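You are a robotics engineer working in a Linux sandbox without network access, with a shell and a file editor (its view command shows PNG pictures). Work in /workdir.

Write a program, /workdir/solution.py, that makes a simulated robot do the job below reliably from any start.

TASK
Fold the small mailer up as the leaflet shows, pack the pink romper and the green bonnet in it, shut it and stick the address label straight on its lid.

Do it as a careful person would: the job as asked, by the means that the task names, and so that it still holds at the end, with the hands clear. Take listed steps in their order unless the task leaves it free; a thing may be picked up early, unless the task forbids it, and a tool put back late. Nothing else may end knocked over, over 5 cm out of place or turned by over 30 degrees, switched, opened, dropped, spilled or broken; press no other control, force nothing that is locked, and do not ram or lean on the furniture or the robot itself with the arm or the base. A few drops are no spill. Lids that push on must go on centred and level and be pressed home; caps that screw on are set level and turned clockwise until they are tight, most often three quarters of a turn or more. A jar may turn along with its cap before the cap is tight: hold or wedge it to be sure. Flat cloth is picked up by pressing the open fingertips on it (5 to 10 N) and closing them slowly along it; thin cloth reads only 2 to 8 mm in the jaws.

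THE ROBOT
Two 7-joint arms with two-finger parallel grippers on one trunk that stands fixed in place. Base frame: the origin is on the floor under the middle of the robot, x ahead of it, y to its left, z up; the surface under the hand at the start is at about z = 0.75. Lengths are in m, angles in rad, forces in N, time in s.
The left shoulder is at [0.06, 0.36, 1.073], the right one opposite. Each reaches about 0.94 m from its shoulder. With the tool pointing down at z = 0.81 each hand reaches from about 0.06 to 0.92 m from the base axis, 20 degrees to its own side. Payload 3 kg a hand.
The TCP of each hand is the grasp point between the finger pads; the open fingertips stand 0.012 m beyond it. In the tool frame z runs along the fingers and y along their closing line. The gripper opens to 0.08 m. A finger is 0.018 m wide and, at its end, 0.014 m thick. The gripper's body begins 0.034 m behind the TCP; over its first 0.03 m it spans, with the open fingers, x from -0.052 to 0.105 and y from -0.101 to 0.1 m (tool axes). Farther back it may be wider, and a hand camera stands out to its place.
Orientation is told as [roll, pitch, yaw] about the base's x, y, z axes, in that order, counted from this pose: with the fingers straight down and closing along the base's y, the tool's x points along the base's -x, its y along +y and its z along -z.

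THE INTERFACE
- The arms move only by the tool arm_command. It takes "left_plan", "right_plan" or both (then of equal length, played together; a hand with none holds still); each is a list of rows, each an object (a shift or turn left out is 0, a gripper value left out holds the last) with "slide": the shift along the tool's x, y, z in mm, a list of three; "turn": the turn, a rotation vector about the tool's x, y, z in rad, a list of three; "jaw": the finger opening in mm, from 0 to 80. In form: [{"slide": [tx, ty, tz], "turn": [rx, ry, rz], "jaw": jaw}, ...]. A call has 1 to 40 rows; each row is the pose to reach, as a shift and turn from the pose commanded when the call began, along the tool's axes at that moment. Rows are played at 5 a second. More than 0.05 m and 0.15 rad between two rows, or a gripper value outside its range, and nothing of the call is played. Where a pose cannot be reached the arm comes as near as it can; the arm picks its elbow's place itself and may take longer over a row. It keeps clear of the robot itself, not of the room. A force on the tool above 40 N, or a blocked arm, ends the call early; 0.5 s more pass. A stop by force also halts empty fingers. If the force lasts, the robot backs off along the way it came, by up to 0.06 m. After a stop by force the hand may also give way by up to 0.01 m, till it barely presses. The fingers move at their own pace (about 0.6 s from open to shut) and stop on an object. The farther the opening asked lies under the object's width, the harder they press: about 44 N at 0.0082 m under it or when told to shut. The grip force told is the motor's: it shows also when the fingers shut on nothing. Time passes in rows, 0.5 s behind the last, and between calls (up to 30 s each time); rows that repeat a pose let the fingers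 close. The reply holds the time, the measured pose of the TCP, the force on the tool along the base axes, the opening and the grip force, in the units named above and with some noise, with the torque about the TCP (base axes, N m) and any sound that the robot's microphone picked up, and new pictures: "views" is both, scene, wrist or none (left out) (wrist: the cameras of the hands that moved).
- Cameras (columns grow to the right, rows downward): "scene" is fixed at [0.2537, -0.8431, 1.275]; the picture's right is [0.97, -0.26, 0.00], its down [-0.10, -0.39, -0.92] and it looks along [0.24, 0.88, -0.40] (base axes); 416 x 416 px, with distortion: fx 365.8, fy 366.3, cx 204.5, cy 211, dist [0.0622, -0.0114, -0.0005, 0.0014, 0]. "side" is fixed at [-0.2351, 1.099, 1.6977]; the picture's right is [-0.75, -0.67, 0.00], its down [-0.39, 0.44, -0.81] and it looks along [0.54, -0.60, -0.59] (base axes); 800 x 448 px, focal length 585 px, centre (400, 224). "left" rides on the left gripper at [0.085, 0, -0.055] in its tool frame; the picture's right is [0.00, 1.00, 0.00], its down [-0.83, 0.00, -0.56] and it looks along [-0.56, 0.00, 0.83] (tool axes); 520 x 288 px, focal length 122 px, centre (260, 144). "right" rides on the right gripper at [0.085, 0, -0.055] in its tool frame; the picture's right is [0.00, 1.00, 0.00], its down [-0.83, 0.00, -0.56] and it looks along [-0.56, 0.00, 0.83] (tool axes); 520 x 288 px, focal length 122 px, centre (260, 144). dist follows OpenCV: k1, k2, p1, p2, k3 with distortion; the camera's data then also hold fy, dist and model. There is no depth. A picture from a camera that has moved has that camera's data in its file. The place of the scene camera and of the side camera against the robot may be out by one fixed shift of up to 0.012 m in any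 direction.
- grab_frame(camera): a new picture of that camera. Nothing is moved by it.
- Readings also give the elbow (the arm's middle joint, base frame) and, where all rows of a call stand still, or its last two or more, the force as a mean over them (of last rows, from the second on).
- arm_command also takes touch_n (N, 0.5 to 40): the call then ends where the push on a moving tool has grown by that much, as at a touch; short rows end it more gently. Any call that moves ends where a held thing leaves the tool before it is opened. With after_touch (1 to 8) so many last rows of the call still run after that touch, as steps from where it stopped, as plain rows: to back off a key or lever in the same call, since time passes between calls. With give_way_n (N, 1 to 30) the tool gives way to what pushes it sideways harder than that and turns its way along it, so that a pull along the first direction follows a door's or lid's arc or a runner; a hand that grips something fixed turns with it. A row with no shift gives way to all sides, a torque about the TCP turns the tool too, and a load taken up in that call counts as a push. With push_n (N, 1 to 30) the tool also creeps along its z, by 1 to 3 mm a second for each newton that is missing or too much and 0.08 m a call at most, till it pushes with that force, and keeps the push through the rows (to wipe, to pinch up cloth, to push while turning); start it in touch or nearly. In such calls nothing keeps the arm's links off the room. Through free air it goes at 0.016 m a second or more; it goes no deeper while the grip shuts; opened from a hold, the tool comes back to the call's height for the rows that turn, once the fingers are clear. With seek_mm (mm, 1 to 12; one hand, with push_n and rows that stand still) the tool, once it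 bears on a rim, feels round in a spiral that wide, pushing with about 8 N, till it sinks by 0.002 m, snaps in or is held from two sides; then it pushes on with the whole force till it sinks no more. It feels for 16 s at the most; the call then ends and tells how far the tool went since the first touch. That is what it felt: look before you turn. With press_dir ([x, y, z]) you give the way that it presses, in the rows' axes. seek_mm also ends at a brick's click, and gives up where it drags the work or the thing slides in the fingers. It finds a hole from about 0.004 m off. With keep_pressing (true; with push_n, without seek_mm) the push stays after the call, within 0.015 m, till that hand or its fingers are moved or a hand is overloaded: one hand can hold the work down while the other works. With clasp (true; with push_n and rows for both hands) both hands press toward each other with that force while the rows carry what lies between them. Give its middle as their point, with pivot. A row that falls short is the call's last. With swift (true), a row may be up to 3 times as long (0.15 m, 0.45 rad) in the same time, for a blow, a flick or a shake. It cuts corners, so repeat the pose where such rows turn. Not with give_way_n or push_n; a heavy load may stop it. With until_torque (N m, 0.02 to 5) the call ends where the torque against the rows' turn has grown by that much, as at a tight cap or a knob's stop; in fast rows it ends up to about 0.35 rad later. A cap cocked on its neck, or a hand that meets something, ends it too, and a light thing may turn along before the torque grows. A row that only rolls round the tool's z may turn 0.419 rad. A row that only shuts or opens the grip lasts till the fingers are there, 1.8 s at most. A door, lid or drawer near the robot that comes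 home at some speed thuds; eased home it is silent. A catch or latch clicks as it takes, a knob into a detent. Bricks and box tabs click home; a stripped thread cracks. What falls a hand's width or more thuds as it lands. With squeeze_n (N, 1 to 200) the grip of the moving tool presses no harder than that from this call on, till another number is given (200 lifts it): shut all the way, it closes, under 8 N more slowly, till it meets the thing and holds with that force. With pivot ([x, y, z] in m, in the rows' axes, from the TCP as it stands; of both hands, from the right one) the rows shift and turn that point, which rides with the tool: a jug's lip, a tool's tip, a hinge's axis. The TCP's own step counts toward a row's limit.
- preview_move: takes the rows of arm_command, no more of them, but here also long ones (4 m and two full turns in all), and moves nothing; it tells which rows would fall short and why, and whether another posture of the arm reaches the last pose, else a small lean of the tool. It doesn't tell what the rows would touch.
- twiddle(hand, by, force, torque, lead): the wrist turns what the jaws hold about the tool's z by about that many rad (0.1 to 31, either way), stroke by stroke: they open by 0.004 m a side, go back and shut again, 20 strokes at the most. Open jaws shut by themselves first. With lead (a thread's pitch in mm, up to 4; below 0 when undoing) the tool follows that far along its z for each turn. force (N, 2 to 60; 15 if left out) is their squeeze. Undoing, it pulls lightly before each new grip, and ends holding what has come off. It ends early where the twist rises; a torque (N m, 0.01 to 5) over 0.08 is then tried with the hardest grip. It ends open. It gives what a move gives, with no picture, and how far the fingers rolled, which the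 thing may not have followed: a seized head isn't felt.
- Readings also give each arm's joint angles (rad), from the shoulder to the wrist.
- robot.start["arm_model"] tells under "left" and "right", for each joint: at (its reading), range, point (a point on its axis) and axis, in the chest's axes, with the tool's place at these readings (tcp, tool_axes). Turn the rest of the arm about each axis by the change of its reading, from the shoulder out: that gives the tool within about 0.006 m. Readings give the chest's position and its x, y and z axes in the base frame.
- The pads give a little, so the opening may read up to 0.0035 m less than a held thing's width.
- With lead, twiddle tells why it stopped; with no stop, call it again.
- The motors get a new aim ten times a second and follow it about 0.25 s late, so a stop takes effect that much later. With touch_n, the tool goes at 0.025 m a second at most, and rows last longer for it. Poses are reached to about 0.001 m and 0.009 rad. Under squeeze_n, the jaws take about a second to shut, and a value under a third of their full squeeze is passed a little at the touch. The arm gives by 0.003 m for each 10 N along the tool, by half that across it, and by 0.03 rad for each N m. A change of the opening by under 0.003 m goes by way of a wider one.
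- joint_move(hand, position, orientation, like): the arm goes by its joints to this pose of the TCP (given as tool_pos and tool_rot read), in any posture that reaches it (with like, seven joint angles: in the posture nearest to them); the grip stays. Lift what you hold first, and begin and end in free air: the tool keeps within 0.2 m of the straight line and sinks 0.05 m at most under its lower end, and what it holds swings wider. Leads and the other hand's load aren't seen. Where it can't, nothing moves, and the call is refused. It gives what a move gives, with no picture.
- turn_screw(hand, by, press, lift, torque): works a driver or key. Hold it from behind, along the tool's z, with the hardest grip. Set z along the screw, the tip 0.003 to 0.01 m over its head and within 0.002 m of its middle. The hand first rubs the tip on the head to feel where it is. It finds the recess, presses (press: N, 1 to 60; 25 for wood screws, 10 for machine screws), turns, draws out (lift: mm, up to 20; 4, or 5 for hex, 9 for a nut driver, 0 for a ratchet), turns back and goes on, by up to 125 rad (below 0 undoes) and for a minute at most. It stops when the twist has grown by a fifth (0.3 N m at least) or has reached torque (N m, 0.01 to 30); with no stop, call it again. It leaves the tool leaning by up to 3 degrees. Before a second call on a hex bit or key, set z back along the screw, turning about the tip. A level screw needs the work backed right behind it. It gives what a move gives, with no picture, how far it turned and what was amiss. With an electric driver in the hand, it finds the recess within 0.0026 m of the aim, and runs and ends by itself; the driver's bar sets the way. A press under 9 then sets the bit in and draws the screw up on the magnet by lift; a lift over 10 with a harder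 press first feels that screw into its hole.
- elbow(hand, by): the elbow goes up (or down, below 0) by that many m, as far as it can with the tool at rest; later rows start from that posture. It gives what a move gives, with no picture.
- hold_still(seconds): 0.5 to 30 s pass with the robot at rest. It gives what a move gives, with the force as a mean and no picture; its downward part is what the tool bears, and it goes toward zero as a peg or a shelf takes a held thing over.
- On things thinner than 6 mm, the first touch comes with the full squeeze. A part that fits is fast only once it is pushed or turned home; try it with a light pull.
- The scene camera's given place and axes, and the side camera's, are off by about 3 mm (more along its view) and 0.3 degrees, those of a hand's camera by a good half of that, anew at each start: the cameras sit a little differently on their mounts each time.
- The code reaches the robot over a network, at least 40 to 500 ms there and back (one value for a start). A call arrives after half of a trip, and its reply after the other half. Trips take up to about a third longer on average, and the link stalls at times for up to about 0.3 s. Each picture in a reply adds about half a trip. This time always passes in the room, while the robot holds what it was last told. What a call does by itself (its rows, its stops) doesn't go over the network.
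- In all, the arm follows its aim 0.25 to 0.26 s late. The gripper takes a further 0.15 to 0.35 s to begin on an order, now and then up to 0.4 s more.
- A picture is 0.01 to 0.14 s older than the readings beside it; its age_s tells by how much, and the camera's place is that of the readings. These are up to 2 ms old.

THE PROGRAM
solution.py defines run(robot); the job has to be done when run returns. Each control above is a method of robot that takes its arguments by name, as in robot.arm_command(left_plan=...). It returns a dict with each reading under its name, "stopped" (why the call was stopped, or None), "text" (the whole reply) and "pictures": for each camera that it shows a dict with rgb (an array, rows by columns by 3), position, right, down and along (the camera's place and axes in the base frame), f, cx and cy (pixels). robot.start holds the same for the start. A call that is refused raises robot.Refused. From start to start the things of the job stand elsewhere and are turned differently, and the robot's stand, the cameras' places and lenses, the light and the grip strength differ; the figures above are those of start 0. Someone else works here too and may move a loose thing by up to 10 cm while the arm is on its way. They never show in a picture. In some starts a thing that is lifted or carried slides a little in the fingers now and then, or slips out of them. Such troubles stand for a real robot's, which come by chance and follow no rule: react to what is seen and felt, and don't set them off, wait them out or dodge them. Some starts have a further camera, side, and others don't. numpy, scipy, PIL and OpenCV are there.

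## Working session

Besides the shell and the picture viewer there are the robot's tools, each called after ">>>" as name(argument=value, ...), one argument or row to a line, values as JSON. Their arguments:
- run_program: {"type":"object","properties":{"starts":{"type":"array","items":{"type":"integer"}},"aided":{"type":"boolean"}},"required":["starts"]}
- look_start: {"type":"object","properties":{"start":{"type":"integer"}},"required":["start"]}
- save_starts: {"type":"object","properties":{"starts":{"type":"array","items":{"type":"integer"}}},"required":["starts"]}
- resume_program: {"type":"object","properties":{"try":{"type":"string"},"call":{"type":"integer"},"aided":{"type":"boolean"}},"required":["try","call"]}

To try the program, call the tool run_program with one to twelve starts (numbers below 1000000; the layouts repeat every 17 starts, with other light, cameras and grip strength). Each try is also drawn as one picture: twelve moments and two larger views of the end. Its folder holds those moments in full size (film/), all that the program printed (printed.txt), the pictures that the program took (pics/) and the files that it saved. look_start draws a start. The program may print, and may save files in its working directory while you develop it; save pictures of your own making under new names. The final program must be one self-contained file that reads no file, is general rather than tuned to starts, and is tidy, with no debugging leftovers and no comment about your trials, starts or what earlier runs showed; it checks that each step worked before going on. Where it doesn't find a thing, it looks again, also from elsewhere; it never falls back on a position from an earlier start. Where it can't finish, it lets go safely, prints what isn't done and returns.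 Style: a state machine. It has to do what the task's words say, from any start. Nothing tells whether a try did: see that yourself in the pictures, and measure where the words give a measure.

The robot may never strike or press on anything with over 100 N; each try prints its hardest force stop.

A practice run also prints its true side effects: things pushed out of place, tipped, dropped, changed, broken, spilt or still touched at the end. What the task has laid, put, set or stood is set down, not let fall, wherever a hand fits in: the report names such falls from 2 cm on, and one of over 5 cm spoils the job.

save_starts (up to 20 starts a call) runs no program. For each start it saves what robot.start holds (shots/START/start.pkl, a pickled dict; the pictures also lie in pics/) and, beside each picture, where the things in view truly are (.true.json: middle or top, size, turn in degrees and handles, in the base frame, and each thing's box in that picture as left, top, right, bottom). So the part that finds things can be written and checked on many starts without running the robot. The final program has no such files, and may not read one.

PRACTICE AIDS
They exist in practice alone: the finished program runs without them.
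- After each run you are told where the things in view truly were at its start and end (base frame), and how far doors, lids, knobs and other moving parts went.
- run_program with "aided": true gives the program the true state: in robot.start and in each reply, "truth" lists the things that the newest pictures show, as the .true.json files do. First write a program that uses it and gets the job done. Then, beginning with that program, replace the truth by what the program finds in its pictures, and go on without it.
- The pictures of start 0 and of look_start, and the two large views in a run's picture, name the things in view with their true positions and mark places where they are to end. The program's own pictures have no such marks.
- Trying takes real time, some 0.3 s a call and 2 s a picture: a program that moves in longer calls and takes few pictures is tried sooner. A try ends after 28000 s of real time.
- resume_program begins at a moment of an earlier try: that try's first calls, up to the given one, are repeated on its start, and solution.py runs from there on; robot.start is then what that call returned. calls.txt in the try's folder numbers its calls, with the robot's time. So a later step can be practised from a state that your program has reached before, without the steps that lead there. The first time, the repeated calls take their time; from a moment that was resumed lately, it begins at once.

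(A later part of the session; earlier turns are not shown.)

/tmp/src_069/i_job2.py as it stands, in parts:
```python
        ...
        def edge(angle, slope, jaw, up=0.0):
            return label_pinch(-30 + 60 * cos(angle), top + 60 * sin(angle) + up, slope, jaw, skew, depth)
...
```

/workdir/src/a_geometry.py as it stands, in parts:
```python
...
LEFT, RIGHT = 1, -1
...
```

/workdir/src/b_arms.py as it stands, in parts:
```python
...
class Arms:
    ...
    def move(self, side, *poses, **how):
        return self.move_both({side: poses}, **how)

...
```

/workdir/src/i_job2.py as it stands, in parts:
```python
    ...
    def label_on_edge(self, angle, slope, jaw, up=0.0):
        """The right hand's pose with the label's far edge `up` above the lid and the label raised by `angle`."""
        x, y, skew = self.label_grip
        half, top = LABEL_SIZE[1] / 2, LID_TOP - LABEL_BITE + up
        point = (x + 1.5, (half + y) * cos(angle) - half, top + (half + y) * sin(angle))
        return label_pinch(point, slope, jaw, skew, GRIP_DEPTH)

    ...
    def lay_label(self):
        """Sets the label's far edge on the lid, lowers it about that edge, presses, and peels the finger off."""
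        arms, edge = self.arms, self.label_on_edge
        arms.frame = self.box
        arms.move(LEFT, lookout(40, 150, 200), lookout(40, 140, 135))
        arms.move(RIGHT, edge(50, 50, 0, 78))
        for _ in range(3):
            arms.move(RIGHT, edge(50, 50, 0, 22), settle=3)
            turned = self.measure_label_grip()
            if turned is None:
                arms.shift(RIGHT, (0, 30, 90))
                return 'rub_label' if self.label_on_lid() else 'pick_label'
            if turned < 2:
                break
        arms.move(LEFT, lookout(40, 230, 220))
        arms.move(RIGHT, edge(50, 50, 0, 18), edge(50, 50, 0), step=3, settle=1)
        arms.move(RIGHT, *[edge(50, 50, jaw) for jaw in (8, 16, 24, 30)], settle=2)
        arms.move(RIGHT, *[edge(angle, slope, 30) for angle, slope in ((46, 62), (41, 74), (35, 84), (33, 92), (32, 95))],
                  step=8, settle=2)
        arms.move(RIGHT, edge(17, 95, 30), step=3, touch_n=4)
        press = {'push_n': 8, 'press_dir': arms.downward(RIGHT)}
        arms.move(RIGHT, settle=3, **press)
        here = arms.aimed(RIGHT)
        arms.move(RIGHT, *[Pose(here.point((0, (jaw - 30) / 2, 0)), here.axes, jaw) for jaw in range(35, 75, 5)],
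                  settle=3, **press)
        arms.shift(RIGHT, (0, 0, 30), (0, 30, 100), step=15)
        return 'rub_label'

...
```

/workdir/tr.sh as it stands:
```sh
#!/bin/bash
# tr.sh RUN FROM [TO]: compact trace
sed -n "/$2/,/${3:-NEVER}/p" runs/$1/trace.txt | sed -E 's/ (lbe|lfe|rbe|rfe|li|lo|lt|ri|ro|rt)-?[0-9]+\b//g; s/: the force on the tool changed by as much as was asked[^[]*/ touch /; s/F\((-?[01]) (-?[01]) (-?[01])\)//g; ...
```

```bash
cd /workdir; W=200 ./tr.sh 075_start43 1 30 | sed -e 's/\[.*lab(/lab(/'; python3 - <<'E'
import glob
from PIL import Image
fs=sorted(glob.glob('/workdir/runs/075_start43/pics/*_right.png')); print(len(fs))
ims=[Image.open(f).crop((160,60,400,288)).resize((360,342),Image.LANCZOS) for f in fs[2:14]]
o=Image.new('RGB',(360*4,342*3))
for i,m in enumerate(ims): o.paste(m,(360*(i%4),342*(i//4)))
o.save('/tmp/v.png')
E
```

```text
338 t771 lay_label:1625  L(41.2 138.8 134.6)w0.0  lab(459 -454 161) y8 t53]
339 t773 lay_label:1626  R(-29.8 -1.7 175.9)w0.5  lab(558 -45 163) y0 t52]
341 t775 lay_label:1628  R(-30.1 -1.4 120.8)w0.5  lab(557 -45 108) y0 t53]
   LABEL got [-1.2 -3.4 -1.5] true ([0.2, -4.7, -0.8], 0.0, 53)
344 t777 lay_label:1635  L(39.5 229.7 220.5)w0.0  lab(557 -46 107) y0 t53]
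345 t779 lay_label:1636  R(-27.5 -0.1 95.7)w0.5  lab(559 -39 86) y2 t40]
347 t781 lay_label:1637  R(-27.5 11.3 105.2)w30.4  lab(559 -38 87) y1 t39]
349 t782 lay_label:1638  R(-27.3 8.1 98.7)w30.4  lab(560 -40 85) y0 t38]
351 t784 lay_label:1638  R(-27.9 3.2 91.7)w30.4  lab(560 -43 84) y-1 t36]
353 t785 lay_label:1638  R(-27.6 -1.7 84.2)w30.4  lab(561 -44 81) y-1 t31]
355 t787 lay_label:1638  R(-27.9 -3.6 80.2)w30.3  lab(561 -45 80) y-2 t29]
357 t788 lay_label:1638  R(-27.3 -4.8 78.3)w30.4  lab(561 -45 80) y-2 t27]
359 t790 lay_label:1640  R(-27.3 -10.0 68.0)w30.3 STOP stopped in row 5 (right hand) touch lab(561 -51 72) y-1 t3]
361 t791 lay_label:1642  R(-27.2 -9.5 66.9)F(-0 -1 9)w29.8
363 t794 lay_label:1644  R(-27.5 -27.5 68.5)F(-2 -0 10)w69.8  lab(562 -47 66) y-2 t3]
365 t796 lay_label:1646  R(-27.6 -58.8 164.3)w69.9  lab(562 -48 66) y-1 t3]
== rub_label call 366 t=796 wall 82
13
```

View /tmp/v.png

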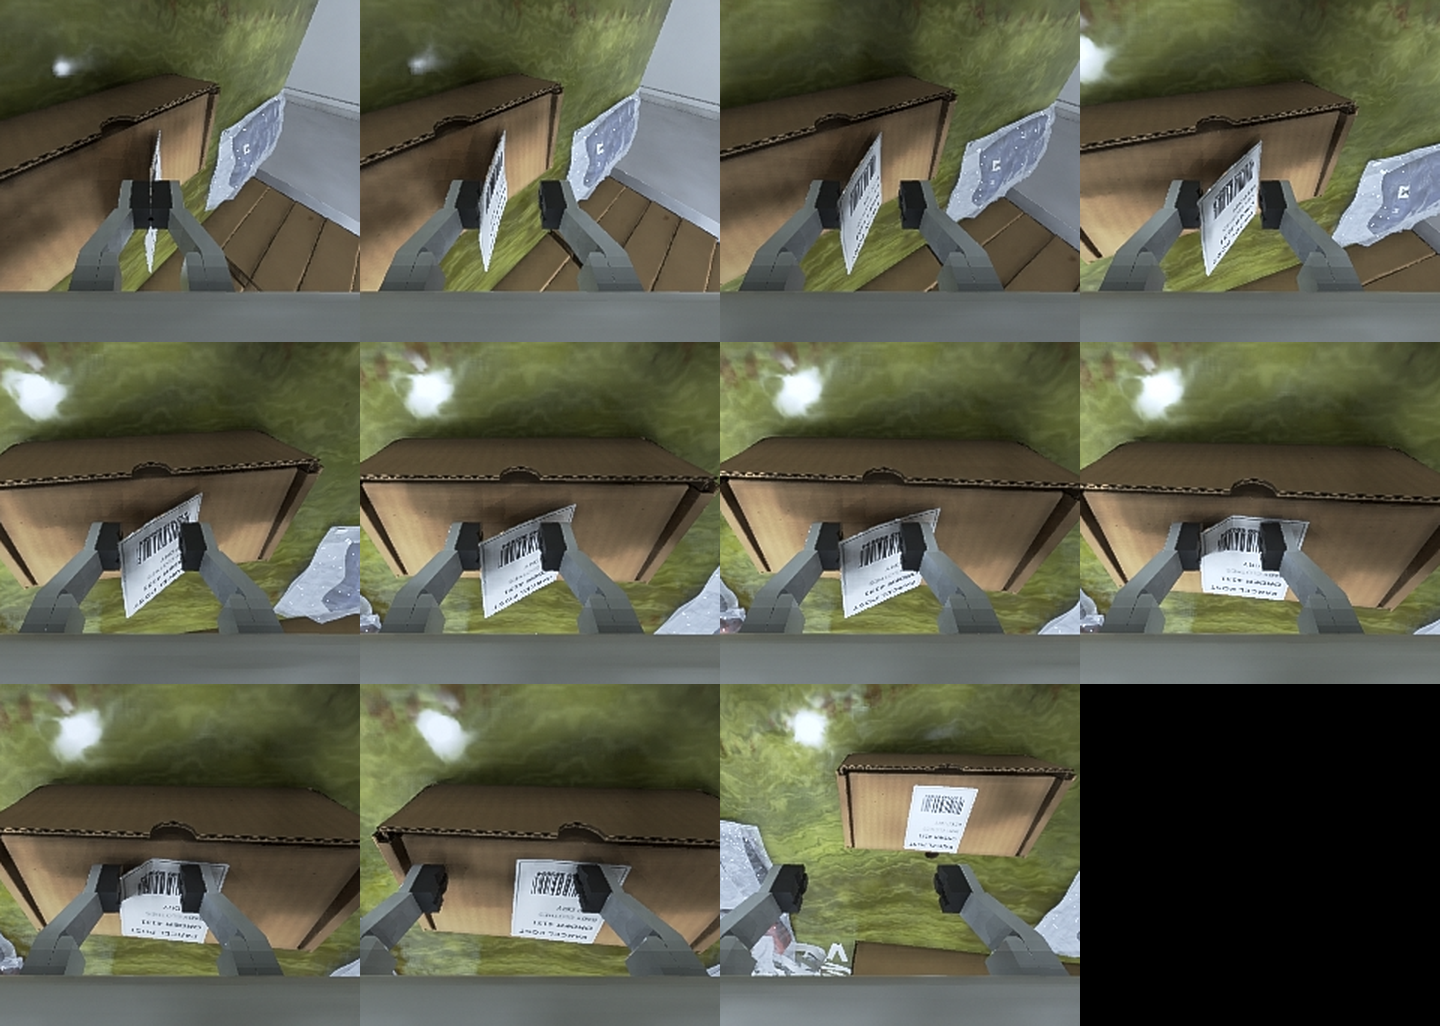

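```bash
cd /workdir && python3 - <<'E'
p='src/i_job2.py'; s=open(p).read()
s=s.replace("point = (x + 1.5, (half + y)","point = (x, (half + y)")
old=s[s.index("        arms.move(RIGHT, edge(50, 50, 0, 18), edge(50, 50, 0), step=3, settle=1)"):s.index("        arms.move(RIGHT, edge(17, 95, 30)")]
new='''        arms.move(RIGHT, edge(50, 50, 0, 18), edge(50, 50, 0), step=3, settle=5)
        arms.move(RIGHT, *[edge(50, 50, jaw) for jaw in (8, 16, 24, 30)], settle=5)
        for angle, slope in (46, 62), (41, 74), (35, 84), (33, 92), (32, 95):
            arms.move(RIGHT, edge(angle, slope, 30), step=8, settle=3)
'''
s=s.replace(old,new)
open(p,'w').write(s)
E
python3 build.py fall=0 recover=1 && python3 mock.py 9 2>&1 | tail -3
```

```text
The mailer is packed, shut and labelled.
END rub_label t=867 wall=4
```

>>> run_program(
  starts=[52,55,63,64,67,54,53,56,51,61,60,58],
  aided=true,
)

```text
start 52: the program ran to its end; ended at 895 s after 387 calls; force stops 0; side effects: none; picture: runs/076_start52/film.png
truly, at the start (base frame, m): small mailer middle [0.597, -0.05, 0.751], turned -90.0 degrees; pink romper middle [0.627, 0.27, 0.758], turned -7.0 degrees; small mailer inside top [0.601, -0.05, 0.753], turned -90.0 degrees; green bonnet middle [0.606, 0.399, 0.759], turned 82.0 degrees; address label middle [0.585, -0.407, 0.825], turned -111.0 degrees; small mailer left inner wall middle [0.597, 0.157, 0.751], turned to -0.0 degrees (shut 90.0, open 0.0); small mailer left wall top middle [0.597, 0.122, 0.751], turned to -0.0 degrees (shut 90.0, open 0.0); small mailer right front ear middle [0.518, -0.171, 0.751], turned to -0.0 degrees (shut 90.0, open 0.0); small mailer right outer wall middle [0.597, -0.186, 0.751], turned to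 -0.0 degrees (shut 90.0, open 0.0); small mailer right wall top middle [0.597, -0.222, 0.751], turned to -0.0 degrees (shut 90.0, open 0.0); small mailer left outer wall middle [0.597, 0.086, 0.751], turned to -0.0 degrees (shut 90.0, open 0.0); small mailer left front ear middle [0.518, 0.071, 0.751], turned to -0.0 degrees (shut 90.0, open 0.0); small mailer front wall middle [0.516, -0.05, 0.751], turned to 0.0 degrees (shut 90.0, open 0.0); small mailer right inner wall middle [0.597, -0.257, 0.751], turned to -0.0 degrees (shut 90.0, open 0.0); small mailer right back ear middle [0.676, -0.171, 0.751], turned to 0.0 degrees (shut 90.0, open 0.0); small mailer left back ear middle [0.676, 0.071, 0.751], turned to 0.0 degrees (shut 90.0, open 0.0)
truly, at the end (base frame, m): small mailer middle [0.55, -0.024, 0.751], turned -89.0 degrees; pink romper middle [0.546, -0.043, 0.76]; small mailer inside top [0.554, -0.024, 0.753], turned -89.0 degrees; green bonnet middle [0.551, -0.018, 0.775]; address label middle [0.549, -0.033, 0.816], turned -84.0 degrees; small mailer right wall top middle [0.552, -0.124, 0.817], turned to 82.9 degrees (shut 90.0, open 0.0); small mailer left wall top middle [0.548, 0.076, 0.817], turned to 86.2 degrees (shut 90.0, open 0.0); small mailer right lid wing middle [0.555, -0.116, 0.791], turned to 89.1 degrees (shut 90.0, open 0.0); small mailer right outer wall middle [0.552, -0.128, 0.784], turned to 89.6 degrees (shut 90.0, open 0.0); small mailer right front ear middle [0.52, -0.125, 0.785], turned to 89.4 degrees (shut 90.0, open 0.0); small mailer right inner wall middle [0.552, -0.121, 0.786], turned to 96.4 degrees (shut 90.0, open 0.0); small mailer left lid wing middle [0.552, 0.068, 0.791], turned to 89.1 degrees (shut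 90.0, open 0.0); small mailer left outer wall middle [0.548, 0.079, 0.784], turned to 89.6 degrees (shut 90.0, open 0.0); small mailer left front ear middle [0.516, 0.075, 0.785], turned to 89.4 degrees (shut 90.0, open 0.0); small mailer left inner wall middle [0.548, 0.072, 0.785], turned to 93.2 degrees (shut 90.0, open 0.0); small mailer right back ear middle [0.579, -0.124, 0.783], turned to 89.4 degrees (shut 90.0, open 0.0)
truly, parts that move: small mailer left inner wall turns from 90 (shut) to 0 (open) degrees: -0 at the start, -0 to 110.8 on the way, 93.2 at the end; small mailer left wall top turns from 90 (shut) to 0 (open) degrees: -0 at the start, -0.8 to 98.9 on the way, 86.2 at the end; small mailer right front ear turns from 90 (shut) to 0 (open) degrees: -0 at the start, -4.9 to 140.2 on the way, 89.4 at the end; small mailer right outer wall turns from 90 (shut) to 0 (open) degrees: -0 at the start, -0 to 90.4 on the way, 89.6 at the end; small mailer right wall top turns from 90 (shut) to 0 (open) degrees: -0 at the start, -0 to 91.9 on the way, 82.9 at the end; small mailer left outer wall turns from 90 (shut) to 0 (open) degrees: -0 at the start, -0 to 90.4 on the way, 89.6 at the end; small mailer left front ear turns from 90 (shut) to 0 (open) degrees: -0 at the start, -4.2 to 145.5 on the way, 89.4 at the end; small mailer front wall turns from 90 (shut) to 0 (open) degrees: 0 at the start, 0 to 137.2 on the way, 82.1 at the end
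The mailer is packed, shut and labelled.
END rub_label t=893 wall=1824

start 55: the program ran to its end; ended at 925 s after 401 calls; force stops 0; side effects: none; picture: runs/076_start55/film.png
truly, at the start (base frame, m): small mailer middle [0.397, -0.05, 0.751], turned -90.0 degrees; pink romper middle [0.397, 0.292, 0.758], turned 22.0 degrees; small mailer inside top [0.401, -0.05, 0.753], turned -90.0 degrees; green bonnet middle [0.345, 0.398, 0.759], turned -179.0 degrees; address label middle [0.356, -0.429, 0.825], turned -76.0 degrees; bagged navy top middle [0.667, 0.377, 0.782], turned -88.0 degrees; bagged checked shirt middle [0.722, 0.391, 0.763], turned -89.0 degrees; front flap middle [0.92, 0.383, 1.045], turned to 0.0 degrees (shut 0.0, open 90.0); small mailer right back ear middle [0.476, -0.171, 0.751], turned to 0.0 degrees (shut 90.0, open 0.0); small mailer left lid wing middle [0.557, 0.066, 0.751], turned to 0.0 degrees (shut 90.0, open 0.0); front flap middle [0.922, 0.387, 0.961], turned to 0.0 degrees (shut 0.0, open 90.0); small mailer right lid wing middle [0.557, -0.166, 0.751], turned to 0.0 degrees (shut 90.0, open 0.0); front flap middle [0.925, 0.373, 1.129], turned to 0.0 degrees (shut 0.0, open 90.0); small mailer right outer wall middle [0.397, -0.186, 0.751], turned to -0.0 degrees (shut 90.0, open 0.0); small mailer left inner wall middle [0.397, 0.157, 0.751], turned to -0.0 degrees (shut 90.0, open 0.0); small mailer left back ear middle [0.476, 0.071, 0.751], turned to 0.0 degrees (shut 90.0, open 0.0)
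truly, at the end (base frame, m): small mailer middle [0.545, -0.021, 0.751], turned -88.0 degrees; pink romper middle [0.547, -0.019, 0.761]; small mailer inside top [0.549, -0.021, 0.753], turned -88.0 degrees; green bonnet middle [0.549, -0.033, 0.777]; address label middle [0.543, -0.015, 0.816], turned -85.0 degrees; small mailer right wall top middle [0.549, -0.121, 0.817], turned to 85.1 degrees (shut 90.0, open 0.0); small mailer left wall top middle [0.541, 0.079, 0.817], turned to 88.4 degrees (shut 90.0, open 0.0); small mailer left lid wing middle [0.544, 0.071, 0.791], turned to 89.1 degrees (shut 90.0, open 0.0); small mailer right lid wing middle [0.552, -0.113, 0.791], turned to 89.9 degrees (shut 90.0, open 0.0); small mailer left outer wall middle [0.54, 0.082, 0.784], turned to 89.6 degrees (shut 90.0, open 0.0); small mailer right outer wall middle [0.549, -0.125, 0.784], turned to 89.6 degrees (shut 90.0, open 0.0); small mailer left front ear middle [0.509, 0.078, 0.785], turned to 89.4 degrees (shut 90.0, open 0.0); small mailer right front ear middle [0.518, -0.123, 0.785], turned to 89.4 degrees (shut 90.0, open 0.0); small mailer right inner wall middle [0.549, -0.117, 0.785], turned to 94.3 degrees (shut 90.0, open 0.0); small mailer left inner wall middle [0.541, 0.075, 0.785], turned to 90.9 degrees (shut 90.0, open 0.0); small mailer right back ear middle [0.576, -0.12, 0.782], turned to 89.4 degrees (shut 90.0, open 0.0)
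truly, parts that move: front flap turns from 0 (shut) to 90 (open) degrees: 0 at the start, 0 to 0 on the way, 0 at the end; small mailer right back ear turns from 90 (shut) to 0 (open) degrees: 0 at the start, -1.1 to 138.6 on the way, 89.4 at the end; small mailer left lid wing turns from 90 (shut) to 0 (open) degrees: 0 at the start, 0 to 139.2 on the way, 89.1 at the end; front flap turns from 0 (shut) to 90 (open) degrees: 0 at the start, 0 to 0 on the way, 0 at the end; small mailer right lid wing turns from 90 (shut) to 0 (open) degrees: 0 at the start, -1.3 to 151.5 on the way, 89.9 at the end; front flap turns from 0 (shut) to 90 (open) degrees: 0 at the start, 0 to 0 on the way, 0 at the end; small mailer right outer wall turns from 90 (shut) to 0 (open) degrees: -0 at the start, -0 to 90.4 on the way, 89.6 at the end; small mailer left inner wall turns from 90 (shut) to 0 (open) degrees: -0 at the start, -0 to 110.5 on the way, 90.9 at the end
The mailer is packed, shut and labelled.
END rub_label t=923 wall=1883

start 63: the program ran to its end; ended at 856 s after 402 calls; force stops 0; side effects: none; picture: runs/076_start63/film.png
truly, at the start (base frame, m): small mailer middle [0.387, -0.051, 0.751], turned -92.0 degrees; pink romper middle [0.401, 0.273, 0.758], turned -14.0 degrees; small mailer inside top [0.391, -0.051, 0.753], turned -92.0 degrees; green bonnet middle [0.379, 0.412, 0.759], turned -113.0 degrees; address label middle [0.389, -0.432, 0.825], turned -92.0 degrees; small mailer right lid wing middle [0.543, -0.172, 0.751], turned to 0.0 degrees (shut 90.0, open 0.0); small mailer right back ear middle [0.463, -0.175, 0.751], turned to 0.0 degrees (shut 90.0, open 0.0); small mailer right outer wall middle [0.383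, -0.187, 0.751], turned to -0.0 degrees (shut 90.0, open 0.0); small mailer right wall top middle [0.381, -0.222, 0.751], turned to -0.0 degrees (shut 90.0, open 0.0); small mailer right inner wall middle [0.38, -0.257, 0.751], turned to -0.0 degrees (shut 90.0, open 0.0); small mailer lid middle [0.548, -0.056, 0.751], turned to -0.0 degrees (shut 90.0, open 0.0); small mailer back wall middle [0.469, -0.054, 0.751], turned to -0.0 degrees (shut 90.0, open 0.0); small mailer tuck flap middle [0.624, -0.059, 0.751], turned to -0.0 degrees (shut 90.0, open 0.0); small mailer right front ear middle [0.304, -0.169, 0.751], turned to -0.0 degrees (shut 90.0, open 0.0); label feeder middle [0.432, -0.433, 0.787], turned -92.0 degrees; small mailer left inner wall middle [0.395, 0.156, 0.751], turned to -0.0 degrees (shut 90.0, open 0.0)
truly, at the end (base frame, m): small mailer middle [0.551, -0.028, 0.751], turned -90.0 degrees; pink romper middle [0.554, -0.028, 0.76]; small mailer inside top [0.555, -0.028, 0.753], turned -90.0 degrees; green bonnet middle [0.548, -0.028, 0.776]; address label middle [0.549, -0.037, 0.816], turned -84.0 degrees; small mailer right wall top middle [0.552, -0.128, 0.817], turned to 84.6 degrees (shut 90.0, open 0.0); small mailer left wall top middle [0.551, 0.073, 0.817], turned to 87.6 degrees (shut 90.0, open 0.0); small mailer right outer wall middle [0.552, -0.131, 0.784], turned to 89.6 degrees (shut 90.0, open 0.0); small mailer right lid wing middle [0.554, -0.118, 0.791], turned to 93.4 degrees (shut 90.0, open 0.0); small mailer right front ear middle [0.523, -0.128, 0.784], turned to 89.4 degrees (shut 90.0, open 0.0); small mailer right inner wall middle [0.552, -0.124, 0.785], turned to 94.7 degrees (shut 90.0, open 0.0);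 small mailer left lid wing middle [0.554, 0.065, 0.791], turned to 89.1 degrees (shut 90.0, open 0.0); small mailer left outer wall middle [0.551, 0.076, 0.784], turned to 89.6 degrees (shut 90.0, open 0.0); small mailer left front ear middle [0.522, 0.072, 0.784], turned to 89.4 degrees (shut 90.0, open 0.0); small mailer left inner wall middle [0.551, 0.069, 0.785], turned to 91.8 degrees (shut 90.0, open 0.0); small mailer right back ear middle [0.579, -0.128, 0.782], turned to 89.4 degrees (shut 90.0, open 0.0)
truly, parts that move: small mailer right lid wing turns from 90 (shut) to 0 (open) degrees: 0 at the start, -1.5 to 162.9 on the way, 93.4 at the end; small mailer right back ear turns from 90 (shut) to 0 (open) degrees: 0 at the start, -1.2 to 139.3 on the way, 89.4 at the end; small mailer right outer wall turns from 90 (shut) to 0 (open) degrees: -0 at the start, -0 to 90.4 on the way, 89.6 at the end; small mailer right wall top turns from 90 (shut) to 0 (open) degrees: -0 at the start, -0 to 95.7 on the way, 84.6 at the end; small mailer right inner wall turns from 90 (shut) to 0 (open) degrees: -0 at the start, -0 to 111.2 on the way, 94.7 at the end; small mailer lid turns from 90 (shut) to 0 (open) degrees: -0 at the start, -0.3 to 92.4 on the way, 92.4 at the end; small mailer back wall turns from 90 (shut) to 0 (open) degrees: -0 at the start, -0 to 132.4 on the way, 90.4 at the end; small mailer tuck flap turns from 90 (shut) to 0 (open) degrees: -0 at the start, -0.9 to 114.6 on the way, 87 at the end
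The mailer is packed, shut and labelled.
END rub_label t=855 wall=1745

start 64: the program ran to its end; ended at 887 s after 393 calls; force stops 0; side effects: none; picture: runs/076_start64/film.png
truly, at the start (base frame, m): small mailer middle [0.547, 0.0, 0.751], turned -90.0 degrees; pink romper middle [0.58, 0.305, 0.758], turned 0.0 degrees; small mailer inside top [0.551, 0.0, 0.753], turned -90.0 degrees; green bonnet middle [0.594, 0.405, 0.759], turned -19.0 degrees; address label middle [0.526, -0.362, 0.825], turned -86.0 degrees; small mailer left inner wall middle [0.547, 0.207, 0.751], turned to -0.0 degrees (shut 90.0, open 0.0); small mailer left wall top middle [0.547, 0.172, 0.751], turned to -0.0 degrees (shut 90.0, open 0.0); small mailer left front ear middle [0.468, 0.121, 0.751], turned to -0.0 degrees (shut 90.0, open 0.0); small mailer left outer wall middle [0.547, 0.136, 0.751], turned to -0.0 degrees (shut 90.0, open 0.0); small mailer right wall top middle [0.547, -0.172, 0.751], turned to -0.0 degrees (shut 90.0, open 0.0); small mailer right outer wall middle [0.547, -0.136, 0.751], turned to -0.0 degrees (shut 90.0, open 0.0); small mailer right inner wall middle [0.547, -0.207, 0.751], turned to -0.0 degrees (shut 90.0, open 0.0); small mailer right front ear middle [0.468, -0.121, 0.751], turned to -0.0 degrees (shut 90.0, open 0.0); small mailer right back ear middle [0.626, -0.121, 0.751], turned to 0.0 degrees (shut 90.0, open 0.0); label feeder middle [0.569, -0.359, 0.787], turned -86.0 degrees; small mailer left back ear middle [0.626, 0.121, 0.751], turned to 0.0 degrees (shut 90.0, open 0.0)
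truly, at the end (base frame, m): small mailer middle [0.551, -0.017, 0.751], turned -89.0 degrees; pink romper middle [0.55, -0.014, 0.76]; small mailer inside top [0.555, -0.017, 0.753], turned -89.0 degrees; green bonnet middle [0.555, -0.01, 0.773]; address label middle [0.552, -0.033, 0.816], turned -91.0 degrees; small mailer left wall top middle [0.549, 0.083, 0.817], turned to 88.8 degrees (shut 90.0, open 0.0); small mailer right wall top middle [0.553, -0.117, 0.817], turned to 85.8 degrees (shut 90.0, open 0.0); small mailer left lid wing middle [0.553, 0.075, 0.791], turned to 89.1 degrees (shut 90.0, open 0.0); small mailer left outer wall middle [0.549, 0.086, 0.784], turned to 89.6 degrees (shut 90.0, open 0.0); small mailer right lid wing middle [0.556, -0.109, 0.791], turned to 90.3 degrees (shut 90.0, open 0.0); small mailer right outer wall middle [0.553, -0.121, 0.784], turned to 89.6 degrees (shut 90.0, open 0.0); small mailer left front ear middle [0.519, 0.082, 0.784], turned to 89.4 degrees (shut 90.0, open 0.0); small mailer right front ear middle [0.523, -0.118, 0.784], turned to 89.4 degrees (shut 90.0, open 0.0); small mailer left inner wall middle [0.549, 0.079, 0.785], turned to 90.6 degrees (shut 90.0, open 0.0); small mailer right inner wall middle [0.553, -0.114, 0.785], turned to 93.5 degrees (shut 90.0, open 0.0); small mailer left back ear middle [0.576, 0.083, 0.783], turned to 89.4 degrees (shut 90.0, open 0.0)
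truly, parts that move: small mailer left inner wall turns from 90 (shut) to 0 (open) degrees: -0 at the start, -0 to 111 on the way, 90.6 at the end; small mailer left wall top turns from 90 (shut) to 0 (open) degrees: -0 at the start, -0.8 to 99.1 on the way, 88.8 at the end; small mailer left front ear turns from 90 (shut) to 0 (open) degrees: -0 at the start, -3.2 to 137.2 on the way, 89.4 at the end; small mailer left outer wall turns from 90 (shut) to 0 (open) degrees: -0 at the start, -0 to 90.4 on the way, 89.6 at the end; small mailer right wall top turns from 90 (shut) to 0 (open) degrees: -0 at the start, -0 to 91.3 on the way, 85.8 at the end; small mailer right outer wall turns from 90 (shut) to 0 (open) degrees: -0 at the start, -0 to 90.4 on the way, 89.6 at the end; small mailer right inner wall turns from 90 (shut) to 0 (open) degrees: -0 at the start, -0 to 111.8 on the way, 93.5 at the end; small mailer right front ear turns from 90 (shut) to 0 (open) degrees: -0 at the start, -3.4 to 139.1 on the way, 89.4 at the end
The mailer is packed, shut and labelled.
END rub_label t=886 wall=1710

start 67: the program ran to its end; ended at 832 s after 386 calls; force stops 0; side effects: none; picture: runs/076_start67/film.png
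truly, at the start (base frame, m): small mailer middle [0.588, -0.05, 0.751], turned -88.0 degrees; pink romper middle [0.581, 0.285, 0.758], turned -17.0 degrees; small mailer inside top [0.592, -0.05, 0.753], turned -88.0 degrees; green bonnet middle [0.622, 0.39, 0.759], turned 175.0 degrees; address label middle [0.568, -0.405, 0.825], turned -98.0 degrees; small mailer right front ear middle [0.512, -0.173, 0.751], turned to -0.0 degrees (shut 90.0, open 0.0); small mailer right outer wall middle [0.592, -0.186, 0.751], turned to -0.0 degrees (shut 90.0, open 0.0); small mailer left inner wall middle [0.582, 0.157, 0.751], turned to -0.0 degrees (shut 90.0, open 0.0); small mailer right wall top middle [0.593, -0.221, 0.751], turned to -0.0 degrees (shut 90.0, open 0.0); small mailer right inner wall middle [0.594, -0.256, 0.751], turned to -0.0 degrees (shut 90.0, open 0.0); small mailer front wall middle [0.508, -0.052, 0.751], turned to 0.0 degrees (shut 90.0, open 0.0); small mailer left wall top middle [0.583, 0.122, 0.751], turned to -0.0 degrees (shut 90.0, open 0.0); small mailer left outer wall middle [0.584, 0.086, 0.751], turned to -0.0 degrees (shut 90.0, open 0.0); small mailer right back ear middle [0.671, -0.169, 0.751], turned to 0.0 degrees (shut 90.0, open 0.0); small mailer left front ear middle [0.505, 0.069, 0.751], turned to -0.0 degrees (shut 90.0, open 0.0); label feeder middle [0.611, -0.41, 0.787], turned -98.0 degrees
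truly, at the end (base frame, m): small mailer middle [0.552, -0.021, 0.751], turned -88.0 degrees; pink romper middle [0.555, -0.027, 0.76]; small mailer inside top [0.556, -0.021, 0.753], turned -88.0 degrees; green bonnet middle [0.553, -0.03, 0.776]; address label middle [0.553, -0.035, 0.816], turned -90.0 degrees; small mailer right wall top middle [0.555, -0.121, 0.817], turned to 83.9 degrees (shut 90.0, open 0.0); small mailer left wall top middle [0.549, 0.08, 0.816], turned to 90.7 degrees (shut 90.0, open 0.0); small mailer left lid wing middle [0.552, 0.072, 0.791], turned to 89.1 degrees (shut 90.0, open 0.0); small mailer right lid wing middle [0.557, -0.112, 0.791], turned to 91.9 degrees (shut 90.0, open 0.0); small mailer right outer wall middle [0.555, -0.124, 0.784], turned to 89.6 degrees (shut 90.0, open 0.0); small mailer left outer wall middle [0.549, 0.083, 0.784], turned to 89.6 degrees (shut 90.0, open 0.0); small mailer right front ear middle [0.526, -0.122, 0.784], turned to 89.4 degrees (shut 90.0, open 0.0); small mailer right inner wall middle [0.555, -0.117, 0.786], turned to 95.4 degrees (shut 90.0, open 0.0); small mailer left front ear middle [0.52, 0.079, 0.784], turned to 89.4 degrees (shut 90.0, open 0.0); small mailer left inner wall middle [0.549, 0.076, 0.785], turned to 88.7 degrees (shut 90.0, open 0.0); small mailer left back ear middle [0.576, 0.08, 0.782], turned to 89.4 degrees (shut 90.0, open 0.0)
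truly, parts that move: small mailer right front ear turns from 90 (shut) to 0 (open) degrees: -0 at the start, -4.4 to 141.1 on the way, 89.4 at the end; small mailer right outer wall turns from 90 (shut) to 0 (open) degrees: -0 at the start, -0 to 90.4 on the way, 89.6 at the end; small mailer left inner wall turns from 90 (shut) to 0 (open) degrees: -0 at the start, -0 to 111.8 on the way, 88.7 at the end; small mailer right wall top turns from 90 (shut) to 0 (open) degrees: -0 at the start, -0 to 90.7 on the way, 83.9 at the end; small mailer right inner wall turns from 90 (shut) to 0 (open) degrees: -0 at the start, -0 to 111.4 on the way, 95.4 at the end; small mailer front wall turns from 90 (shut) to 0 (open) degrees: 0 at the start, 0 to 136.9 on the way, 86.6 at the end; small mailer left wall top turns from 90 (shut) to 0 (open) degrees: -0 at the start, -0.8 to 99 on the way, 90.7 at the end; small mailer left outer wall turns from 90 (shut) to 0 (open) degrees: -0 at the start, -0 to 90.4 on the way, 89.6 at the end
The mailer is packed, shut and labelled.
END rub_label t=831 wall=1717

start 54: the program ran to its end; ended at 856 s after 399 calls; force stops 0; side effects: none; picture: runs/076_start54/film.png
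truly, at the start (base frame, m): small mailer middle [0.397, -0.1, 0.751], turned -90.0 degrees; pink romper middle [0.43, 0.205, 0.758], turned 0.0 degrees; small mailer inside top [0.401, -0.1, 0.753], turned -90.0 degrees; green bonnet middle [0.431, 0.336, 0.759], turned -73.0 degrees; address label middle [0.355, -0.489, 0.825], turned -83.0 degrees; bagged navy top middle [0.667, 0.327, 0.782], turned -88.0 degrees; small mailer right lid wing middle [0.557, -0.216, 0.751], turned to 0.0 degrees (shut 90.0, open 0.0); small mailer right back ear middle [0.476, -0.221, 0.751], turned to 0.0 degrees (shut 90.0, open 0.0); front flap middle [0.92, 0.333, 1.045], turned to 0.0 degrees (shut 0.0, open 90.0); front flap middle [0.925, 0.323, 1.129], turned to 0.0 degrees (shut 0.0, open 90.0); front flap middle [0.922, 0.337, 0.961], turned to 0.0 degrees (shut 0.0, open 90.0); bagged checked shirt middle [0.722, 0.341, 0.763], turned -89.0 degrees; small mailer right inner wall middle [0.397, -0.307, 0.751], turned to -0.0 degrees (shut 90.0, open 0.0); small mailer right wall top middle [0.397, -0.272, 0.751], turned to -0.0 degrees (shut 90.0, open 0.0); small mailer right outer wall middle [0.397, -0.236, 0.751], turned to -0.0 degrees (shut 90.0, open 0.0); front flap middle [0.919, 0.306, 1.212], turned to 0.0 degrees (shut 0.0, open 90.0)
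truly, at the end (base frame, m): small mailer middle [0.548, -0.03, 0.751], turned -87.0 degrees; pink romper middle [0.553, -0.031, 0.76]; small mailer inside top [0.552, -0.029, 0.753], turned -87.0 degrees; green bonnet middle [0.546, -0.029, 0.773]; address label middle [0.549, -0.042, 0.816], turned -90.0 degrees; small mailer right wall top middle [0.553, -0.13, 0.817], turned to 87.8 degrees (shut 90.0, open 0.0); small mailer left wall top middle [0.543, 0.07, 0.816], turned to 90.7 degrees (shut 90.0, open 0.0); small mailer right lid wing middle [0.556, -0.122, 0.791], turned to 89.4 degrees (shut 90.0, open 0.0); small mailer right outer wall middle [0.553, -0.133, 0.784], turned to 89.6 degrees (shut 90.0, open 0.0); small mailer right front ear middle [0.522, -0.131, 0.785], turned to 89.4 degrees (shut 90.0, open 0.0); small mailer right inner wall middle [0.553, -0.126, 0.785], turned to 91.6 degrees (shut 90.0, open 0.0); small mailer left lid wing middle [0.547, 0.063, 0.791], turned to 89.1 degrees (shut 90.0, open 0.0); small mailer left outer wall middle [0.543, 0.074, 0.784], turned to 89.6 degrees (shut 90.0, open 0.0); small mailer left front ear middle [0.512, 0.069, 0.785], turned to 89.4 degrees (shut 90.0, open 0.0); small mailer left inner wall middle [0.543, 0.067, 0.785], turned to 88.7 degrees (shut 90.0, open 0.0); small mailer right back ear middle [0.58, -0.128, 0.782], turned to 89.4 degrees (shut 90.0, open 0.0)
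truly, parts that move: small mailer right lid wing turns from 90 (shut) to 0 (open) degrees: 0 at the start, -0.3 to 150.5 on the way, 89.4 at the end; small mailer right back ear turns from 90 (shut) to 0 (open) degrees: 0 at the start, -1.1 to 138.5 on the way, 89.4 at the end; front flap turns from 0 (shut) to 90 (open) degrees: 0 at the start, 0 to 0 on the way, 0 at the end; front flap turns from 0 (shut) to 90 (open) degrees: 0 at the start, 0 to 0 on the way, 0 at the end; front flap turns from 0 (shut) to 90 (open) degrees: 0 at the start, 0 to 0 on the way, 0 at the end; small mailer right inner wall turns from 90 (shut) to 0 (open) degrees: -0 at the start, -0 to 110.4 on the way, 91.6 at the end; small mailer right wall top turns from 90 (shut) to 0 (open) degrees: -0 at the start, -0 to 93.8 on the way, 87.8 at the end; small mailer right outer wall turns from 90 (shut) to 0 (open) degrees: -0 at the start, -0 to 90.4 on the way, 89.6 at the end
The mailer is packed, shut and labelled.
END rub_label t=855 wall=1726

start 53: the program ran to its end; ended at 896 s after 405 calls; force stops 0; side effects: none; picture: runs/076_start53/film.png
truly, at the start (base frame, m): small mailer middle [0.414, 0.099, 0.751], turned -93.0 degrees; pink romper middle [0.357, 0.588, 0.758], turned -171.0 degrees; small mailer inside top [0.417, 0.099, 0.753], turned -93.0 degrees; green bonnet middle [0.404, 0.462, 0.759], turned -26.0 degrees; address label middle [0.356, -0.254, 0.825], turned -96.0 degrees; small mailer right lid wing middle [0.567, -0.024, 0.751], turned to 0.0 degrees (shut 90.0, open 0.0); small mailer right back ear middle [0.487, -0.026, 0.751], turned to 0.0 degrees (shut 90.0, open 0.0); small mailer lid middle [0.574, 0.091, 0.751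], turned to -0.0 degrees (shut 90.0, open 0.0); small mailer tuck flap middle [0.649, 0.087, 0.751], turned to -0.0 degrees (shut 90.0, open 0.0); small mailer back wall middle [0.495, 0.095, 0.751], turned to -0.0 degrees (shut 90.0, open 0.0); small mailer left inner wall middle [0.424, 0.306, 0.751], turned to -0.0 degrees (shut 90.0, open 0.0); small mailer right outer wall middle [0.407, -0.037, 0.751], turned to -0.0 degrees (shut 90.0, open 0.0); small mailer right wall top middle [0.405, -0.073, 0.751], turned to -0.0 degrees (shut 90.0, open 0.0); small mailer left wall top middle [0.422, 0.271, 0.751], turned to -0.0 degrees (shut 90.0, open 0.0); small mailer right inner wall middle [0.403, -0.107, 0.751], turned to -0.0 degrees (shut 90.0, open 0.0); small mailer left outer wall middle [0.42, 0.235, 0.751], turned to -0.0 degrees (shut 90.0, open 0.0)
truly, at the end (base frame, m): small mailer middle [0.552, 0.063, 0.751], turned -89.0 degrees; pink romper middle [0.557, 0.059, 0.76]; small mailer inside top [0.556, 0.063, 0.753], turned -89.0 degrees; green bonnet middle [0.555, 0.065, 0.775]; address label middle [0.553, 0.055, 0.816], turned -83.0 degrees; small mailer right wall top middle [0.553, -0.038, 0.817], turned to 82.9 degrees (shut 90.0, open 0.0); small mailer left wall top middle [0.55, 0.163, 0.817], turned to 84.3 degrees (shut 90.0, open 0.0); small mailer right lid wing middle [0.556, -0.03, 0.791], turned to 89.1 degrees (shut 90.0, open 0.0); small mailer right outer wall middle [0.553, -0.041, 0.784], turned to 89.6 degrees (shut 90.0, open 0.0); small mailer right front ear middle [0.523, -0.038, 0.785], turned to 89.4 degrees (shut 90.0, open 0.0); small mailer right inner wall middle [0.553, -0.034, 0.786], turned to 96.4 degrees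 (shut 90.0, open 0.0); small mailer left lid wing middle [0.553, 0.155, 0.791], turned to 89.1 degrees (shut 90.0, open 0.0); small mailer left outer wall middle [0.55, 0.166, 0.784], turned to 89.6 degrees (shut 90.0, open 0.0); small mailer left front ear middle [0.519, 0.162, 0.785], turned to 89.4 degrees (shut 90.0, open 0.0); small mailer left inner wall middle [0.55, 0.159, 0.786], turned to 95.0 degrees (shut 90.0, open 0.0); small mailer left back ear middle [0.577, 0.163, 0.782], turned to 89.4 degrees (shut 90.0, open 0.0)
truly, parts that move: small mailer right lid wing turns from 90 (shut) to 0 (open) degrees: 0 at the start, -1.2 to 144.1 on the way, 89.1 at the end; small mailer right back ear turns from 90 (shut) to 0 (open) degrees: 0 at the start, -1.2 to 132.3 on the way, 89.4 at the end; small mailer lid turns from 90 (shut) to 0 (open) degrees: -0 at the start, -2.3 to 92.4 on the way, 92.4 at the end; small mailer tuck flap turns from 90 (shut) to 0 (open) degrees: -0 at the start, -1.2 to 117.1 on the way, 87 at the end; small mailer back wall turns from 90 (shut) to 0 (open) degrees: -0 at the start, -0 to 91.2 on the way, 90.4 at the end; small mailer left inner wall turns from 90 (shut) to 0 (open) degrees: -0 at the start, -0 to 110.7 on the way, 95 at the end; small mailer right outer wall turns from 90 (shut) to 0 (open) degrees: -0 at the start, -0 to 90.4 on the way, 89.6 at the end; small mailer right wall top turns from 90 (shut) to 0 (open) degrees: -0 at the start, -0 to 92.9 on the way, 82.9 at the end
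The mailer is packed, shut and labelled.
END rub_label t=894 wall=1805

start 56: the program ran to its end; ended at 874 s after 393 calls; force stops 0; side effects: none; picture: runs/076_start56/film.png
truly, at the start (base frame, m): small mailer middle [0.547, -0.1, 0.751], turned -90.0 degrees; pink romper middle [0.591, 0.241, 0.758], turned 6.0 degrees; small mailer inside top [0.551, -0.1, 0.753], turned -90.0 degrees; green bonnet middle [0.513, 0.367, 0.759], turned -85.0 degrees; address label middle [0.547, -0.46, 0.825], turned -90.0 degrees; small mailer left inner wall middle [0.547, 0.107, 0.751], turned to -0.0 degrees (shut 90.0, open 0.0); small mailer left wall top middle [0.547, 0.072, 0.751], turned to -0.0 degrees (shut 90.0, open 0.0); small mailer right back ear middle [0.626, -0.221, 0.751], turned to 0.0 degrees (shut 90.0, open 0.0); small mailer right wall top middle [0.547, -0.272, 0.751], turned to -0.0 degrees (shut 90.0, open 0.0); small mailer right inner wall middle [0.547, -0.307, 0.751], turned to -0.0 degrees (shut 90.0, open 0.0); small mailer right outer wall middle [0.547, -0.236, 0.751], turned to -0.0 degrees (shut 90.0, open 0.0); small mailer left outer wall middle [0.547, 0.036, 0.751], turned to -0.0 degrees (shut 90.0, open 0.0); small mailer right lid wing middle [0.707, -0.216, 0.751], turned to 0.0 degrees (shut 90.0, open 0.0); label feeder middle [0.59, -0.46, 0.787], turned -90.0 degrees; small mailer left back ear middle [0.626, 0.021, 0.751], turned to 0.0 degrees (shut 90.0, open 0.0); small mailer left front ear middle [0.468, 0.021, 0.751], turned to -0.0 degrees (shut 90.0, open 0.0)
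truly, at the end (base frame, m): small mailer middle [0.552, -0.025, 0.751], turned -89.0 degrees; pink romper middle [0.549, -0.021, 0.76]; small mailer inside top [0.556, -0.024, 0.753], turned -89.0 degrees; green bonnet middle [0.558, -0.024, 0.772]; address label middle [0.547, -0.007, 0.816], turned -98.0 degrees; small mailer left wall top middle [0.551, 0.076, 0.817], turned to 90.3 degrees (shut 90.0, open 0.0); small mailer right wall top middle [0.553, -0.125, 0.817], turned to 86.0 degrees (shut 90.0, open 0.0); small mailer left lid wing middle [0.554, 0.068, 0.791], turned to 89.1 degrees (shut 90.0, open 0.0); small mailer left outer wall middle [0.551, 0.079, 0.784], turned to 89.6 degrees (shut 90.0, open 0.0); small mailer left front ear middle [0.519, 0.075, 0.785], turned to 89.4 degrees (shut 90.0, open 0.0); small mailer right lid wing middle [0.556, -0.117, 0.791], turned to 89.1 degrees (shut 90.0, open 0.0); small mailer right outer wall middle [0.553, -0.128, 0.784], turned to 89.6 degrees (shut 90.0, open 0.0); small mailer left inner wall middle [0.551, 0.072, 0.785], turned to 89.0 degrees (shut 90.0, open 0.0); small mailer right front ear middle [0.521, -0.125, 0.785], turned to 89.4 degrees (shut 90.0, open 0.0); small mailer right inner wall middle [0.553, -0.121, 0.785], turned to 93.3 degrees (shut 90.0, open 0.0); small mailer left back ear middle [0.578, 0.076, 0.782], turned to 89.4 degrees (shut 90.0, open 0.0)
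truly, parts that move: small mailer left inner wall turns from 90 (shut) to 0 (open) degrees: -0 at the start, -0 to 109.5 on the way, 89 at the end; small mailer left wall top turns from 90 (shut) to 0 (open) degrees: -0 at the start, -0.8 to 99.5 on the way, 90.3 at the end; small mailer right back ear turns from 90 (shut) to 0 (open) degrees: 0 at the start, -1.1 to 130.4 on the way, 89.4 at the end; small mailer right wall top turns from 90 (shut) to 0 (open) degrees: -0 at the start, -0 to 90.8 on the way, 86 at the end; small mailer right inner wall turns from 90 (shut) to 0 (open) degrees: -0 at the start, -0 to 110.2 on the way, 93.3 at the end; small mailer right outer wall turns from 90 (shut) to 0 (open) degrees: -0 at the start, -0 to 90.4 on the way, 89.6 at the end; small mailer left outer wall turns from 90 (shut) to 0 (open) degrees: -0 at the start, -0 to 90.4 on the way, 89.6 at the end; small mailer right lid wing turns from 90 (shut) to 0 (open) degrees: 0 at the start, -1 to 143.7 on the way, 89.1 at the end
Not done: the label is not straight, but sticks 8 degrees askew.
END rub_label t=872 wall=1714

start 51: the program ran to its end; ended at 843 s after 404 calls; force stops 0; side effects: order label is still touched; picture: runs/076_start51/film.png
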